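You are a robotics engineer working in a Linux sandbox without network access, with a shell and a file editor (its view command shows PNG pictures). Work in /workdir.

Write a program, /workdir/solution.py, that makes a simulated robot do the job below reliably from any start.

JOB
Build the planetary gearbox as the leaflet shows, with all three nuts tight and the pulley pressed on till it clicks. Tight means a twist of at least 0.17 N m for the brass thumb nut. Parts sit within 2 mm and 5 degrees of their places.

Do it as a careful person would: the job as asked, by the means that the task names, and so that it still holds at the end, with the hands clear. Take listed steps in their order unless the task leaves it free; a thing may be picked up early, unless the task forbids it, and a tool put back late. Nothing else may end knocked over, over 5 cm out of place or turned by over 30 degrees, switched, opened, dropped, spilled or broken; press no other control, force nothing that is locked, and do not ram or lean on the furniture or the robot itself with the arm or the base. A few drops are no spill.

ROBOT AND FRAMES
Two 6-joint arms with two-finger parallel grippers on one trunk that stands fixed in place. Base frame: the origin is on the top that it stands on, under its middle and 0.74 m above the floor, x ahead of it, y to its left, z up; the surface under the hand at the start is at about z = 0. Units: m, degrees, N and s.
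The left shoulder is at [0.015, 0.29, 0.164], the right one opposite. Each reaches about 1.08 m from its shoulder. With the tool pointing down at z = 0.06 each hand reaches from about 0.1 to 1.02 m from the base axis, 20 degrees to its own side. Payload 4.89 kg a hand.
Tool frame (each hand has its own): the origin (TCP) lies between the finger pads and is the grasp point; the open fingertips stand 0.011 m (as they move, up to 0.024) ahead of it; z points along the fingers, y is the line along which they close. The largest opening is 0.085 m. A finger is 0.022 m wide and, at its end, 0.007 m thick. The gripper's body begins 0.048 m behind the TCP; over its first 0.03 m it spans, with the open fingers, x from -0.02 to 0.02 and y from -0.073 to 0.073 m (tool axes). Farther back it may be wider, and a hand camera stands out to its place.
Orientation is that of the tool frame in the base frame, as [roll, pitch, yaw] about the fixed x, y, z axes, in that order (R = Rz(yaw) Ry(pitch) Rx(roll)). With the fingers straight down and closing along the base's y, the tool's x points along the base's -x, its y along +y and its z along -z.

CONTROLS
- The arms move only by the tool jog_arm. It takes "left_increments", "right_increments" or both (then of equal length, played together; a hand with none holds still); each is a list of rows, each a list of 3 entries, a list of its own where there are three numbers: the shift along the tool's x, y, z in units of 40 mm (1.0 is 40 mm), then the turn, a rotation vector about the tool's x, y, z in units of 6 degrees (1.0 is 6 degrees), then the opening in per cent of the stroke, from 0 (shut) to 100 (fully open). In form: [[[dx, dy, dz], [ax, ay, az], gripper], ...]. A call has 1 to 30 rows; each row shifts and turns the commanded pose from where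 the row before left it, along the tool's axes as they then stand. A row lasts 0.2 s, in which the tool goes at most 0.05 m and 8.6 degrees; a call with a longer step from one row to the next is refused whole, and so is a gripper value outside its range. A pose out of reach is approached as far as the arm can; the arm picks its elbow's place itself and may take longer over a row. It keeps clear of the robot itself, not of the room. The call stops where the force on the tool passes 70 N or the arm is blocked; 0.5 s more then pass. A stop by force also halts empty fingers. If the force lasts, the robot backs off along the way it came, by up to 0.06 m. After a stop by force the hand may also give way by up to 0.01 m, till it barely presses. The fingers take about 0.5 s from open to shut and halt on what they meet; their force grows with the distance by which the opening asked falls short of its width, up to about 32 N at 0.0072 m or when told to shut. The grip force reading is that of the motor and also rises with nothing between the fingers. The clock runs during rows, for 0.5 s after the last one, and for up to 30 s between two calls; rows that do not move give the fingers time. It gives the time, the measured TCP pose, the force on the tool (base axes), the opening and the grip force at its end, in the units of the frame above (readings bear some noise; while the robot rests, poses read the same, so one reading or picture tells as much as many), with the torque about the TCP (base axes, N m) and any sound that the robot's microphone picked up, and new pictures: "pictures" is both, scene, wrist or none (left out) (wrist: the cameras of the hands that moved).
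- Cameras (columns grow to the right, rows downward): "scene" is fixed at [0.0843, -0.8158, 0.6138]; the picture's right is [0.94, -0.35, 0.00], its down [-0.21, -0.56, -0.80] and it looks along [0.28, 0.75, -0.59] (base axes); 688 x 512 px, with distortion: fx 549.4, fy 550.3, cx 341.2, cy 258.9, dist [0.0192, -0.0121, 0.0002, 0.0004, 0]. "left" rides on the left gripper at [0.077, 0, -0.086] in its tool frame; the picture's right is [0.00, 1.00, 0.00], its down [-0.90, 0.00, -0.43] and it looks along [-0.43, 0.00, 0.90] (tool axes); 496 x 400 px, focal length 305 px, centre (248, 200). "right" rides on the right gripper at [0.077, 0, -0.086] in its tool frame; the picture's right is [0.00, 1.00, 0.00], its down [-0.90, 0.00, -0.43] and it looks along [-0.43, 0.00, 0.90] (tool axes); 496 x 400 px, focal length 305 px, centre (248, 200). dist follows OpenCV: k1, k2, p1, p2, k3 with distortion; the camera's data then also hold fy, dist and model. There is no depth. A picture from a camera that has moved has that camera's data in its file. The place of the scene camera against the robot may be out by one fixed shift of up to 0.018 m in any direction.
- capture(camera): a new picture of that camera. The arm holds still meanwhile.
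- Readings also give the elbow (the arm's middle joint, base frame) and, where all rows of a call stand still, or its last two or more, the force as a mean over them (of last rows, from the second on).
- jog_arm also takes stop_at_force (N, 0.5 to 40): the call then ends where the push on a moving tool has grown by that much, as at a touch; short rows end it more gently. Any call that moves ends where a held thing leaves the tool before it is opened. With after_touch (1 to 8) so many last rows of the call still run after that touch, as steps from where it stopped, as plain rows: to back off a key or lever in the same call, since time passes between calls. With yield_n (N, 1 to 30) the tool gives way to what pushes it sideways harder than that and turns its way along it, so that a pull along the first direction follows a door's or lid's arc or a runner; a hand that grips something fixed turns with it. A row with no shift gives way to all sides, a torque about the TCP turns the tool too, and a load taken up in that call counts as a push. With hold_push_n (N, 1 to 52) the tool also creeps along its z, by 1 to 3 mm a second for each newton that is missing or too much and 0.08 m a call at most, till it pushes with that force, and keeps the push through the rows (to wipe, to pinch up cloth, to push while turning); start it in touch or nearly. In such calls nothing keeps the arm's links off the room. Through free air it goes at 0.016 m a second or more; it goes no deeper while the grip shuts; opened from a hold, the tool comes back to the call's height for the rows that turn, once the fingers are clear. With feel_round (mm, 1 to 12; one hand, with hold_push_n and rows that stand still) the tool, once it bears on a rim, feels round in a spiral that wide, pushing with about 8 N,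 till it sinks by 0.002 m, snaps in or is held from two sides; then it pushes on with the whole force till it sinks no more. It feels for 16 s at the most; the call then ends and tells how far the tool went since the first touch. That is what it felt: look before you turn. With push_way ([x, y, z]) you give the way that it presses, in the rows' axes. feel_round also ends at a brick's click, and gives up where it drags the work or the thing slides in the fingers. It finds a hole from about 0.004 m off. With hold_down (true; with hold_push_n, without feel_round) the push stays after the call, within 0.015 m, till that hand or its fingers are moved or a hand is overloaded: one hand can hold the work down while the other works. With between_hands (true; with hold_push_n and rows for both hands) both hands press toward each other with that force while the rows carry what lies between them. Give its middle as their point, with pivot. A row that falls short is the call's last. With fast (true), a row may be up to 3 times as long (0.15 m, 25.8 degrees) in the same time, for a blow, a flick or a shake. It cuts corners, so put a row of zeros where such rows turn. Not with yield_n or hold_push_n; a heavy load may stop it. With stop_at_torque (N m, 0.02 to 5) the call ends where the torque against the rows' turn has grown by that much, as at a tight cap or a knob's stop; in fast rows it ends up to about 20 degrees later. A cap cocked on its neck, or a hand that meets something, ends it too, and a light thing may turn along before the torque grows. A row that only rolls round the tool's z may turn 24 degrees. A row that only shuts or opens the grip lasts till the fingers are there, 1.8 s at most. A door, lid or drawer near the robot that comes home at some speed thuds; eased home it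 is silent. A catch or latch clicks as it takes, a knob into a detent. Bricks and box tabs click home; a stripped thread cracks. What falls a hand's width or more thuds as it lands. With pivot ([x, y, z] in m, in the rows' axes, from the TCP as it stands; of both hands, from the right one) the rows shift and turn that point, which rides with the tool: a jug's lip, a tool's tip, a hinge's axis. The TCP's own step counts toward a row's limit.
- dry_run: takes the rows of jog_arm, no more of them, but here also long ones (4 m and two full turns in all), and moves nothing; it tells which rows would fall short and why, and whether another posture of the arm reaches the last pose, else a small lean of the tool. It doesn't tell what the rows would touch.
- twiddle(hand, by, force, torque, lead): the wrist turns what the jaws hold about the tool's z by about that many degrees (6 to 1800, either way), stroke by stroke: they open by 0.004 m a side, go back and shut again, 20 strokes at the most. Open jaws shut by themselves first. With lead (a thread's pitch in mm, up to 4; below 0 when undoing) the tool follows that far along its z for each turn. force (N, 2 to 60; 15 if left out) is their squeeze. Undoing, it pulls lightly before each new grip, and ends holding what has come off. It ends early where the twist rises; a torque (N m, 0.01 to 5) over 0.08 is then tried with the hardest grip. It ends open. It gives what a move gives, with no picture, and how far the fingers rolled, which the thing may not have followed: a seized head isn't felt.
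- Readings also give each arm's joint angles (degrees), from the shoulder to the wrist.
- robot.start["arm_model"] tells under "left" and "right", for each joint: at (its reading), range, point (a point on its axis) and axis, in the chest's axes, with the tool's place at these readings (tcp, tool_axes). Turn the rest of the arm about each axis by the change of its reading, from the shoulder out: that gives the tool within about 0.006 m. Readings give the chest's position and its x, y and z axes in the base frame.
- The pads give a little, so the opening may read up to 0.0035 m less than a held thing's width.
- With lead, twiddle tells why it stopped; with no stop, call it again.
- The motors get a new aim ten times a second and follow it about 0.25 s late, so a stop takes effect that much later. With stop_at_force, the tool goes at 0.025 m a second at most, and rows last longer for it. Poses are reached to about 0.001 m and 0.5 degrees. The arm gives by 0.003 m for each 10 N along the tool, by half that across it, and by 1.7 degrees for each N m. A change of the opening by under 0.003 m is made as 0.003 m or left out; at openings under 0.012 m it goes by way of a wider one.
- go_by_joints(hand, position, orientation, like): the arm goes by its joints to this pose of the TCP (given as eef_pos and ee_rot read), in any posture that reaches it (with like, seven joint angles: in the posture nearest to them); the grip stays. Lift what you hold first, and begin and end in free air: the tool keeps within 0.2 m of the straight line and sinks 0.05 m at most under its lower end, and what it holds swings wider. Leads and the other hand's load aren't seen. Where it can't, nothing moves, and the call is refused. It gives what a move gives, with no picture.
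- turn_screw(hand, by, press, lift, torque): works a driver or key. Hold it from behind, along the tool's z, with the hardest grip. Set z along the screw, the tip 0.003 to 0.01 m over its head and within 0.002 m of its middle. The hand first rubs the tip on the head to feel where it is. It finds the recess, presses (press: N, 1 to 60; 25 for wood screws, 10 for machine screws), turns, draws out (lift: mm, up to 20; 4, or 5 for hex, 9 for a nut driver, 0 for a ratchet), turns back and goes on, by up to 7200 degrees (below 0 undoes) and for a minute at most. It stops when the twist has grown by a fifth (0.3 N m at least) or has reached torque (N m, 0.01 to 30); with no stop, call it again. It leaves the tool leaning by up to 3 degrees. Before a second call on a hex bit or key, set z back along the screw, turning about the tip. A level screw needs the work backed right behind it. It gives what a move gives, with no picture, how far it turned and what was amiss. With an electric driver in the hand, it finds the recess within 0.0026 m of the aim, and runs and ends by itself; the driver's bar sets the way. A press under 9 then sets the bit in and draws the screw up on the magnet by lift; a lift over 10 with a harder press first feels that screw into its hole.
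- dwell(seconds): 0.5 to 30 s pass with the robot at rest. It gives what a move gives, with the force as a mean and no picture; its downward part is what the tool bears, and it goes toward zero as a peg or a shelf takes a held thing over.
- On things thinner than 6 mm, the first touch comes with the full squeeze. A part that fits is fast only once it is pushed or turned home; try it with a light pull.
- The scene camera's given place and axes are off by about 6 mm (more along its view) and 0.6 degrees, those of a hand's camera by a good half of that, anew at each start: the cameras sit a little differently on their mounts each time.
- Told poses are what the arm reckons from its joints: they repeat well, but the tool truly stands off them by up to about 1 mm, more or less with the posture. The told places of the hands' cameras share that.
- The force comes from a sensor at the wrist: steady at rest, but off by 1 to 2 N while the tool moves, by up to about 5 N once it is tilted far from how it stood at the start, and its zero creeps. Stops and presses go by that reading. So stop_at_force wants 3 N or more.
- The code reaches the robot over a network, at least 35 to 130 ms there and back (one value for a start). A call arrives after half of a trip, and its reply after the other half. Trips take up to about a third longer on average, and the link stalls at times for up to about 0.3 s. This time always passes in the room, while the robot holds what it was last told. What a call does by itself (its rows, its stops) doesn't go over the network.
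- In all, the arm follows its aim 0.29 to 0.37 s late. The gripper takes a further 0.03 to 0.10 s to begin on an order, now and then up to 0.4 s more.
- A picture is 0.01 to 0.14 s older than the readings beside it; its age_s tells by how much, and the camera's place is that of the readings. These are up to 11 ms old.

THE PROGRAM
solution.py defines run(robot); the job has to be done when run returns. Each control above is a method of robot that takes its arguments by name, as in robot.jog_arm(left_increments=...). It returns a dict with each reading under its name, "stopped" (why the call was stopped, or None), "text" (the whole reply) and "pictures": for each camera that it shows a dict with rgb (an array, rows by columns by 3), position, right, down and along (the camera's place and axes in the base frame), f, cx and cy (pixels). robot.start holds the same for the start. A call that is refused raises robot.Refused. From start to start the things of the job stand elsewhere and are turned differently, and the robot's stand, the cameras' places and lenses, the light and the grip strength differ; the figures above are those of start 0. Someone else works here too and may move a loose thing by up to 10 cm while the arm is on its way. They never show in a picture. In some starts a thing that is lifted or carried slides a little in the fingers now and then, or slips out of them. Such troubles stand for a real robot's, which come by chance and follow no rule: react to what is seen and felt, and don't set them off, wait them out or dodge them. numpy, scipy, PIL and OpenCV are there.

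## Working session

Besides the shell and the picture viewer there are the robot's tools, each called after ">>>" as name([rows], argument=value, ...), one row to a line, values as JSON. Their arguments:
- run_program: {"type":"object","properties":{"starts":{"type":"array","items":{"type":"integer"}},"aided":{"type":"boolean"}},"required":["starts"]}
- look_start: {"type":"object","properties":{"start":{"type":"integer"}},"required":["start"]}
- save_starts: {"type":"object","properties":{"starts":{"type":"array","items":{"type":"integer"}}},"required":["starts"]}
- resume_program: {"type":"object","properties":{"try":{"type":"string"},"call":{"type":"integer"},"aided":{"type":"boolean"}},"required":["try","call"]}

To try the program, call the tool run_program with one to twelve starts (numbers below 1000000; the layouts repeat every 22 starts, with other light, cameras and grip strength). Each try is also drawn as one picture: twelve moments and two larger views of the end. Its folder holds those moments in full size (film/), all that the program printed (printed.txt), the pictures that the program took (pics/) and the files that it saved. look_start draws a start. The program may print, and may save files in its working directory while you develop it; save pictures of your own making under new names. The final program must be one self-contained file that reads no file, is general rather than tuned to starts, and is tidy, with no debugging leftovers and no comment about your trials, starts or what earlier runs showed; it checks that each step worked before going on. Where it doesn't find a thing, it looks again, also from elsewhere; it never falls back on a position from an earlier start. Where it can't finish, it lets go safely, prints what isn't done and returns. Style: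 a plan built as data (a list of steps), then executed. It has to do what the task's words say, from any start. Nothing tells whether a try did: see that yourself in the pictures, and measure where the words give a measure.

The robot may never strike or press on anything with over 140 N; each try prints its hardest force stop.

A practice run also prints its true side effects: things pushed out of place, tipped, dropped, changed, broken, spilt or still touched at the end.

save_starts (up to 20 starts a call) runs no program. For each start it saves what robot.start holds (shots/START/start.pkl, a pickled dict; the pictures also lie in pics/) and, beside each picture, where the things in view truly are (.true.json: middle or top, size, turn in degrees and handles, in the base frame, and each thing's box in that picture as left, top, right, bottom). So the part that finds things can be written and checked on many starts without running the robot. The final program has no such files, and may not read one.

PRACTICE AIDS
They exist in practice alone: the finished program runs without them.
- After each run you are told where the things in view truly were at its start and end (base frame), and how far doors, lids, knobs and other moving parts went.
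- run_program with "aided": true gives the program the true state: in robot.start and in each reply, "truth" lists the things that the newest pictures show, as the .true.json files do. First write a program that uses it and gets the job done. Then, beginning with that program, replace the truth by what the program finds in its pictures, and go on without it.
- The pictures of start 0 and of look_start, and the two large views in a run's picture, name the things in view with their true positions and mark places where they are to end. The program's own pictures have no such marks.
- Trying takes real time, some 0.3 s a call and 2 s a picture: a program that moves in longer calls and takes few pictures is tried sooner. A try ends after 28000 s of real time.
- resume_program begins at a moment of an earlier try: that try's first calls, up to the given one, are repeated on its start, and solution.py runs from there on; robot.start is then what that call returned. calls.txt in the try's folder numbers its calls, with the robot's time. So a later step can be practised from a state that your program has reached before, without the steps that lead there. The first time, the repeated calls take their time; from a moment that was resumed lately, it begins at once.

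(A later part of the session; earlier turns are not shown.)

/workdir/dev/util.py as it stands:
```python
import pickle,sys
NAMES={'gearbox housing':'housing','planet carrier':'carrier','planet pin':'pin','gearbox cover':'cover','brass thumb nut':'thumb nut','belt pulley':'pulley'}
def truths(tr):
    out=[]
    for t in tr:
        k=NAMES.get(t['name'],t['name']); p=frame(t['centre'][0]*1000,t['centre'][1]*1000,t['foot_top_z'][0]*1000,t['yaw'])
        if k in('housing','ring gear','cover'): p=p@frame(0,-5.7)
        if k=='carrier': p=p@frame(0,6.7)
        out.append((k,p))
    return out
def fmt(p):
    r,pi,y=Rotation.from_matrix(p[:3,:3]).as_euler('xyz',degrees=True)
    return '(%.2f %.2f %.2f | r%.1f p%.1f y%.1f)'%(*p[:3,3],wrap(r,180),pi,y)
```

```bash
        score = edge_score(moved, view, others)
        LOG("gearbox by", top.kind, fmt(inv(top.pose) @ moved.pose), round(score, 2))  #D
        if score < 0.4:
            return False
        self.shift([top] + others[len(held):], moved)
        if self.all_of("carrier") and not self.all_of("cover"):
            rotor = self.all_of("carrier", "pin", "planet gear")
            others = held + [thing for thing in self.built if thing not in rotor]
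            marks = self.all_of("carrier", "pin")
            turns = [rotor[0].pose @ frame(yaw=turn) @ inv(rotor[0].pose) for turn in range(-30, 31, 2)]
            turned = max(([t.at(turn @ t.pose) for t in marks] for turn in turns[15:16] if True), key=len)
            before = yaw_of(rotor[0].pose)
            best = max(turns, key=lambda turn: sum(
                edge_score(t.at(turn @ t.pose), view, others) for t in marks) - abs(yaw_of(turn)) / 300)
            moved = fit([t.at(best @ t.pose) for t in marks], [view], (0.5, 0.5, 0, 0, 0, 3), others + rotor[len(marks):])
            self.shift(rotor, moved[0])
            LOG("carrier", fmt(inv(self.built[0].pose) @ rotor[0].pose))  #D
            for planet in self.all_of("planet gear"):
                around = held + [thing for thing in self.built if thing is not planet]
                planet.pose = search(planet, view, spread((1, 1)), np.arange(-12, 12, 1.5), around).pose
        return True

    def seat_of(self, step):
        """The pose in which the part is home; gears are turned so that their teeth mesh."""
        housing = self.built[0].pose
        place = apply(self.part(step.rides_on).pose, [*step.place, 0])[:2]
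        yaw = yaw_of(housing)
        if step.kind == "planet gear":
            bearing = heading(place - housing[:2, 3])
            yaw = bearing - (bearing - yaw_of(self.part("ring gear").pose) - 90) * RING_TEETH / PLANET_TEETH
        if step.kind == "sun gear":
            phases = []
            for planet in self.all_of("planet gear"):
                bearing = heading((planet.pose - housing)[:2, 3])
                facing = yaw_of(planet.pose) - bearing - 180
                phases.append(SUN_TEETH * bearing + 180 - facing * PLANET_TEETH)
            LOG("sun phases", wrap(np.array(phases)).round())  #D
            yaw = heading(unit(np.array(phases)).sum(0)) / SUN_TEETH
        return frame(*place, step.seat, yaw)

    def fitting_pose(self, arm, seat, load, width):
        """Of the turns at which the part is the same, the seat that leaves the hand most room; None if there is none."""
        points, rated = self.obstacles(), []
        for turn in np.arange(0, 360, load.shape.period or 10):
            turned = seat @ frame(yaw=turn)
            tool = turned @ inv(load.pose)
            if arm.suits(tool):
                apart = arm.clearance(tool, width + 7, points)[0]
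                twist = arm.polar(tool)[3]
                rated.append((min(apart, 6) - abs(twist) / 100 - abs(twist - arm.polar(arm.tool)[3]) / 100, turned))
        return max(rated, key=lambda r: r[0])[1] if rated else None

    def fitters(self, step):
        """The arms that can work at the step's seat."""
        seat = self.seat_of(step)
        return [arm for arm in self.arms if arm.suits(tool_down(*seat[:3, 3], arm.plane(seat[:2, 3] - arm.base) + 180))]

    def held_in(self, view):
        """Measures how the part sits in the fingers; tells whether it has stayed as it was taken."""
        expected = self.load.at(view.tool @ self.load.pose)
        spin = 3 if expected.shape.period else 0
        near, = fit([search(expected, view, spread((1.5,), [view.tool[:3, 0]]))], [view], (1, 1, 0.7, 1, 1, spin))
        shifts = spread((6, 8), view.tool[:3, ::2].T) + 4 * view.tool[:3, 2]
        far, = fit([search(expected, view, shifts)], [view], (1, 1, 1, 4, 4, spin))
        scores = [edge_score(thing, view) for thing in (near, far)]
        LOG("held", fmt(self.load.pose), "near", fmt(inv(view.tool) @ near.pose), "far", fmt(inv(view.tool) @ far.pose), np.round(scores, 2))  #D
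        if scores[1] > max(scores[0] + 0.15, 0.45):
            self.load = self.load.at(inv(view.tool) @ far.pose)
            return norm(far.middle - expected.middle) < 2.5 and lean_of(far.pose) < 3
        if scores[0] > 0.45:
            level = frame(*near.pose[:3, 3], yaw_of(near.pose))
            self.load = self.load.at(inv(view.tool) @ (near.pose if near.shape.radius > 30 else level))
        return True

    def line_up(self, step):
        """Carries the part over its seat; gives the tool's pose for the part at home, or None if it has slid."""
        arm = self.arm
        top = max(thing.skin[:, 2].max() for thing in self.built) + 16
        seat = self.fitting_pose(arm, self.seat_of(step), self.load, self.width)
        tool = raised(seat, top - step.seat) @ inv(self.load.pose)
        station = tool_down(*self.built[0].middle[:2], tool[2, 3], yaw_of(tool))
        behind = station @ frame(-max(40, self.load.shape.radius + 20))
        view = self.look_from(behind if arm.suits(behind) else station)
        if not self.held_in(view):
            return None
        if not self.measure(view):
            self.find_gearbox()
            return None
        seat = self.fitting_pose(arm, self.seat_of(step), self.load, self.width)
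        home = seat @ inv(self.load.pose)
        above = raised(home, step.entry - step.seat + 8)
        arm.move(*arm.sweep(arm.tool, raised(home, arm.tool[2, 3] - home[2, 3]), 24), raised(above, 5), step=25)
        arm.settle(above)
        self.check_load()
        return home

    def find_gearbox(self):
        """Looks for the gearbox from higher up, after it was not where it had been."""
        housing = self.built[0]
        out = housing.middle[:2] - self.arm.base
        view = self.look_from(tool_down(*housing.middle[:2], 260, self.arm.plane(out) + 180) @ frame(-30))
        if not self.measure(view):
            for found in detect(view, ["housing"], self.fixed + self.loose)[:1]:
                turn = wrap(yaw_of(housing.pose) - yaw_of(found.pose), 120) + yaw_of(found.pose) - yaw_of(housing.pose)
                self.shift(self.built, found.at(found.pose @ frame(yaw=-turn)))

    def lower(self, home, level, force=6):
        """Lowers the part till it bears; gives how far it then stands above the level."""
        arm = self.arm
        arm.jog(raised(arm.tool, home[2, 3] + level - 3 - arm.tool[2, 3]), step=1.8, stop_at_force=force)
        self.check_load()
        LOG("lowered", fmt(inv(home) @ arm.tool), arm.read("wrist_force"), said(arm))  #D
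        return arm.tool[2, 3] - home[2, 3] - level

    def work_in(self, home, level=0.0):
        """Lowers the part to that level above its home, feeling for the way in if it catches; tells whether it got there."""
        arm = self.arm
        if self.lower(home, level) < 1.8:
            return True
        arm.jog(rest=3, hold_push_n=12, feel_round=3)
        LOG("felt", fmt(inv(home) @ arm.tool), said(arm))  #D
        if self.lower(home, level, 10) < 1.8:
            return True
        if self.load.shape.period:
            axis = arm.tool @ self.load.pose
            swing = 9 if self.load.shape.period < 100 else 2
            arm.jog(*[axis @ frame(yaw=a * swing) @ inv(self.load.pose) for a in (1, -1, 0)], turn=swing / 4, hold_push_n=6)
            LOG("twisted", fmt(inv(home) @ arm.tool), said(arm))  #D
            return self.lower(home, level, 10) < 1.8
        return False

    def seat(self, step, home):
        return self.work_in(home)

    def screw(self, step, home):
        """Runs the nut down its stud and tightens it."""
        arm = self.arm
        if not self.work_in(home, step.entry - step.seat - 1):
            return False
        for _ in range(6):
            reply = arm.call("twiddle", hand=arm.side, by=1800, force=15, torque=NUT_TORQUE, lead=1.0)
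            arm.opening = arm.gap
            LOG("twiddled", fmt(inv(home) @ arm.tool), said(arm))  #D
            if "hold nothing" in reply["text"]:
                self.check_load()
            if "twist" in reply["text"]:
                return True
            arm.move(raised(arm.tool, max(home[2, 3] - arm.tool[2, 3], 0)))
        raise Trouble("the nut turns without getting tight")

    def press(self, step, home):
        """Presses the pulley onto the shaft."""
        arm = self.arm
        self.lower(home, 0)
        arm.jog(rest=3, hold_push_n=35, feel_round=2)
        LOG("pressed", fmt(inv(home) @ arm.tool), arm.read("wrist_force"), said(arm))  #D
        return True

    def confirm(self, step, placed):
        """Looks whether the part sits in its seat, and adds it to the gearbox."""
        arm = self.arm
        self.built.append(placed)
        station = tool_down(*self.built[0].middle[:2], 0, yaw_of(arm.tool)) @ frame(-25)
        view = self.look_from(raised(station, max(placed.skin[:, 2].max(), 50) + 75))
        self.measure(view)
        others = self.built[:-1]
        seen, = fit([placed], [view], (1, 1, 1.5, 1, 1, 5 if placed.shape.period else 0), others)
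        LOG("placed", fmt(inv(placed.pose) @ seen.pose), round(edge_score(seen, view, others), 2), truth_of(arm, placed))  #D

    def fit_part(self, step):
        """One attempt at a step; tells whether the part is now home."""
        fitters = self.fitters(step)
        if not self.take(step.kind, step.tip, fitters):
            return False
        for _ in range(2):
            home = self.line_up(step)
            if home is None:
                break
            placed = self.load.at(home @ self.load.pose)
            if getattr(self, step.action)(step, home):
                self.let_go(max(self.width + 7, self.arm.opening), step.entry + placed.shape.height - step.seat - step.tip + 5)
                self.confirm(step, placed)
                return True
            self.arm.move(raised(self.arm.tool, step.entry - step.seat + 15), step=6)
        self.put_aside()
        return False

    def stand_housing(self, step):
        """One attempt at having the housing stand where both hands can work on it."""
        housing = self.candidate("housing")
        if min(norm(housing.middle[:2] - arm.base) for arm in self.arms) > 290 and housing.middle[0] > 170:
            self.loose.remove(housing)
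            self.built.append(housing)
            return True
        self.take("housing", step.tip, self.arms)
        if self.load:
            self.set_down(np.eye(4), self.arms, roomy=True)
        return False

    def put_aside(self):
        """Sets down what the hand holds."""
        if self.load:
            self.set_down(on_table(self.load.shape, np.eye(4)), [self.arm])

    def carry_out(self, step):
        attempt = self.stand_housing if step.action == "stand" else self.fit_part
        trouble = "it would not go in"
        for _ in range(ATTEMPTS):
            try:
                self.put_aside()
                if attempt(step):
                    return
            except (Trouble, self.arm.robot.Refused) as error:
                trouble = error
                print(f"{step.kind}: {error}; trying again")
        raise Missing(trouble)

    def withdraw(self):
        """Sets down what is held and takes the hand away."""
        for action in (self.put_aside, self.park):
            try:
                action()
            except (Trouble, self.arm.robot.Refused) as error:
                print(f"while withdrawing: {error}")


def run(robot):
    gearbox, remaining = Gearbox(robot), list(PLAN)
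    gearbox, remaining = HOOK(gearbox, remaining)  #D
    try:
        if not gearbox.loose:  #D
            gearbox.look_around()  #D
        #F gearbox.look_around()
        while remaining:
            SAVE(gearbox, remaining)  #D
            gearbox.carry_out(remaining[0])
            remaining.pop(0)
    except (Trouble, Missing, robot.Refused) as error:
        print(f"Stopped: {error}. Not done: {', '.join(step.kind for step in remaining)}.")
    gearbox.withdraw()
    if not remaining:
        print("The gearbox is built.")
EOF
python3 - <<'EOF'
s=open('/workdir/src/p3_arm.py').read()
s=s.replace('''def tool_down(''','''class Missing(Exception):
    """The job cannot go on."""


def tool_down(''')
open('/workdir/src/p3_arm.py','w').write(s)
s=open('/workdir/src/p1_shapes.py').read()
s=s.replace("from scipy.spatial.transform","from scipy.spatial import cKDTree\nfrom scipy.spatial.transform")
open('/workdir/src/p1_shapes.py','w').write(s)
s=open('/workdir/src/p4_grips.py').read()
s=s.replace('SAME_BOTH_ENDS =','WEIGHTS = {"housing": 6.0, "ring gear": 3.0, "cover": 3.0}\nSAME_BOTH_ENDS =')
open('/workdir/src/p4_grips.py','w').write(s)
s=open('/workdir/src/p6_build.py').read()
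s=s.replace('''            turned = max(([t.at(turn @ t.pose) for t in marks] for turn in turns[15:16] if True), key=len)
            before = yaw_of(rotor[0].pose)
''','')
open('/workdir/src/p6_build.py','w').write(s)
EOF
cat > dev/hook.py <<'EOF'

import pickle,sys,time,traceback
RESUME=None; STOP=99; SKIP=()
_G={}
def LOG(*a):
    print('[%d %.0fs]'%(_G['robot'].n,_G['rd'].get('time_s',0)),*a,file=_G['log'])
def said(arm): return [l[:150] for l in arm.readings['text'].split('\n') if not l.startswith(('left','right','time','chest','pictures'))]
def truth_of(arm,t):
    c=[q for q in arm.readings.get('truth',[]) if NAMES.get(q['name'],q['name'])==t.kind]
    if c: q=min(c,key=lambda q:norm(np.array(q['centre'][:2])*1000-t.middle[:2])); return q['centre'],q['foot_top_z'],q['yaw'],q['tilt']
def HOOK(g,rem):
    _G.update(robot=g.arm.robot,rd=g.arm.readings,views=[])
    if RESUME:
        S=pickle.load(open(RESUME,'rb')); g.arm.robot.n=S['n']; rem=rem[S['k']:]
        for k in('fixed','loose','built'): setattr(g,k,[Thing(*t) for t in S[k]])
        for a in g.arms: a.mount,a.opening=S[a.side]
        g.arm=g.arms[S['arm']]
    return g,[s for s in rem if PLAN.index(s) not in SKIP]
def SAVE(g,rem):
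    k=PLAN.index(rem[0]); LOG('=====',k,rem[0].kind)
    pickle.dump(dict(n=_G['robot'].n,k=k,arm=g.arms.index(g.arm),**{a.side:(a.mount,a.opening) for a in g.arms},**{n:[(t.kind,t.pose,t.score,t.detail) for t in getattr(g,n)] for n in('fixed','loose','built')}),open('state%d.pkl'%k,'wb'))
    if k>=STOP: raise Missing('dev stop')
_look=Arm.look
def look(self,*p,**o):
    v=_look(self,*p,**o); _G['views'].append((_G['robot'].n,self.side,v.rgb,v.tool,v.mount,v.gap,self.readings.get('truth'))); return v
Arm.look=look
_run=run
def run(robot):
    _G['log']=open('log.txt','w',buffering=1); r=Counting(robot)
    if RESUME: r.start=dict(r.start,arm_model=pickle.load(open('/workdir/shots/0/start.pkl','rb'))['arm_model'])
    global print
    import builtins
    def print(*a,**k):
        if 'file' not in k: LOG('PRINT',*a)
        builtins.print(*a,**k)
    try: _run(r)
    except Exception: traceback.print_exc(file=_G['log']); raise
    finally: pickle.dump(_G['views'],open('views.pkl','wb'))
EOF
cat > mk.sh <<'EOF'
# sh mk.sh dev "<extra line>"  |  sh mk.sh final
cd /workdir; cat src/p[1-9]_*.py | grep -v '#D$' | sed 's/#F //' > core.py
if [ "$1" = final ]; then cp core.py solution.py; else (cat src/p[1-9]_*.py dev/util.py dev/hook.py; echo "$2") > solution.py; fi
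EOF
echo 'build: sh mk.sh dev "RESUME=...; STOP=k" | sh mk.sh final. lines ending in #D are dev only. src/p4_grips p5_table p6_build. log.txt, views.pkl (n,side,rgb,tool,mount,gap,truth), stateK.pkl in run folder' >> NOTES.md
sh mk.sh dev "" && python3 - <<'EOF'
import time,pickle
from core import *
for k,roll in (('pin',0),('pin',90),('sun gear',100),('carrier',-57),('carrier',-143),('planet gear',180),('planet gear',90),('thumb nut',48),('thumb nut',90),('thumb nut',180),('small bearing',0),('small bearing',90),('housing',0),('ring gear',0)):
    t=time.time(); p=Thing(k,nudged(SHAPES[k].resting(roll,30),[300,0,0])); H=list(relay_holds(p)); H.sort(key=lambda h:h.cost)
    print(k,roll,len(H),'%.1fs'%(time.time()-t),[(round(h.cost,1),h.width,round(180-lean_of(h.tool)),round(lean_of(h.landing)),round(h.tool[2,3])) for h in H[:1]+H[4:5]],len(SHAPES[k].skin))
print(len(SHAPES['leaflet'].skin),len(SHAPES['stand'].skin))
EOF
```

```text
pin 0 168 0.2s [(np.float64(12.0), 8, 0, 0, 40), (np.float64(12.0), 8, 0, 0, 40)] 146
pin 90 104 0.1s [(np.float64(22.0), 8, 30, 0, 28), (np.float64(22.1), 8, 35, 0, 28)] 146
sun gear 100 48 0.1s [(np.float64(20.3), 12, 50, 0, 25), (np.float64(20.7), 12, 40, 0, 28)] 536
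carrier -57 82 0.3s [(np.float64(14.7), 10, 30, 0, 43), (np.float64(14.8), 10, 35, 0, 41)] 807
carrier -143 52 0.2s [(np.float64(37.2), 20, 45, 57, 47), (np.float64(37.3), 20, 50, 57, 46)] 807
planet gear 180 216 0.5s [(np.float64(48.7), 32, 45, 90, 29), (np.float64(48.8), 32, 45, 90, 29)] 578
planet gear 90 92 0.1s [(np.float64(18.8), 32, 45, 0, 26), (np.float64(19.1), 32, 35, 0, 29)] 578
thumb nut 48 68 0.1s [(np.float64(13.9), 22, 25, 0, 28), (np.float64(14.0), 22, 30, 0, 28)] 216
thumb nut 90 80 0.1s [(np.float64(19.5), 22, 30, 0, 28), (np.float64(20.3), 22, 45, 0, 26)] 216
thumb nut 180 168 0.2s [(np.float64(72.5), 22, 0, 180, 26), (np.float64(73.0), 22, 0, 180, 26)] 216
small bearing 0 168 0.1s [(np.float64(12.0), 32, 0, 0, 25), (np.float64(13.0), 32, 0, 0, 26)] 233
small bearing 90 104 0.1s [(np.float64(19.6), 32, 35, 0, 29), (np.float64(19.8), 32, 45, 0, 26)] 233
housing 0 30 0.1s [(np.float64(12.0), 10.3, 0, 0, 40), (np.float64(12.0), 10.3, 0, 0, 40)] 952
ring gear 0 42 0.0s [(np.float64(12.0), 23.2, 0, 0, 26), (np.float64(12.0), 23.2, 0, 0, 26)] 765
1574 1376
```

```bash
cd /workdir && ls && cat mk.sh && wc -l src/*.py dev/*.py
```

```text
core.py
dev
mk.sh
montage.py
pics
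runs
shots
solution.py
src
start0
v
# sh mk.sh dev "<extra line>"  |  sh mk.sh final
cd /workdir; cat src/p[1-9]_*.py | grep -v '#D$' | sed 's/#F //' > core.py
if [ "$1" = final ]; then cp core.py solution.py; else (cat src/p[1-9]_*.py dev/util.py dev/hook.py; echo "$2") > solution.py; fi
   274 src/p1_shapes.py
   335 src/p2_vision.py
   157 src/p3_arm.py
   111 src/p4_grips.py
   269 src/p5_table.py
   293 src/p6_build.py
    48 dev/ba1.py
    44 dev/base.py
    27 dev/c1.py
    25 dev/d1.py
    16 dev/e1.py
    22 dev/e2.py
    32 dev/e3.py
    16 dev/e4.py
    24 dev/g2.py
    74 dev/geo.py
    11 dev/h1.py
    38 dev/hook.py
    29 dev/t1.py
   133 dev/t2.py
    14 dev/t3.py
    16 dev/teeth.py
    13 dev/util.py
  2021 total
```

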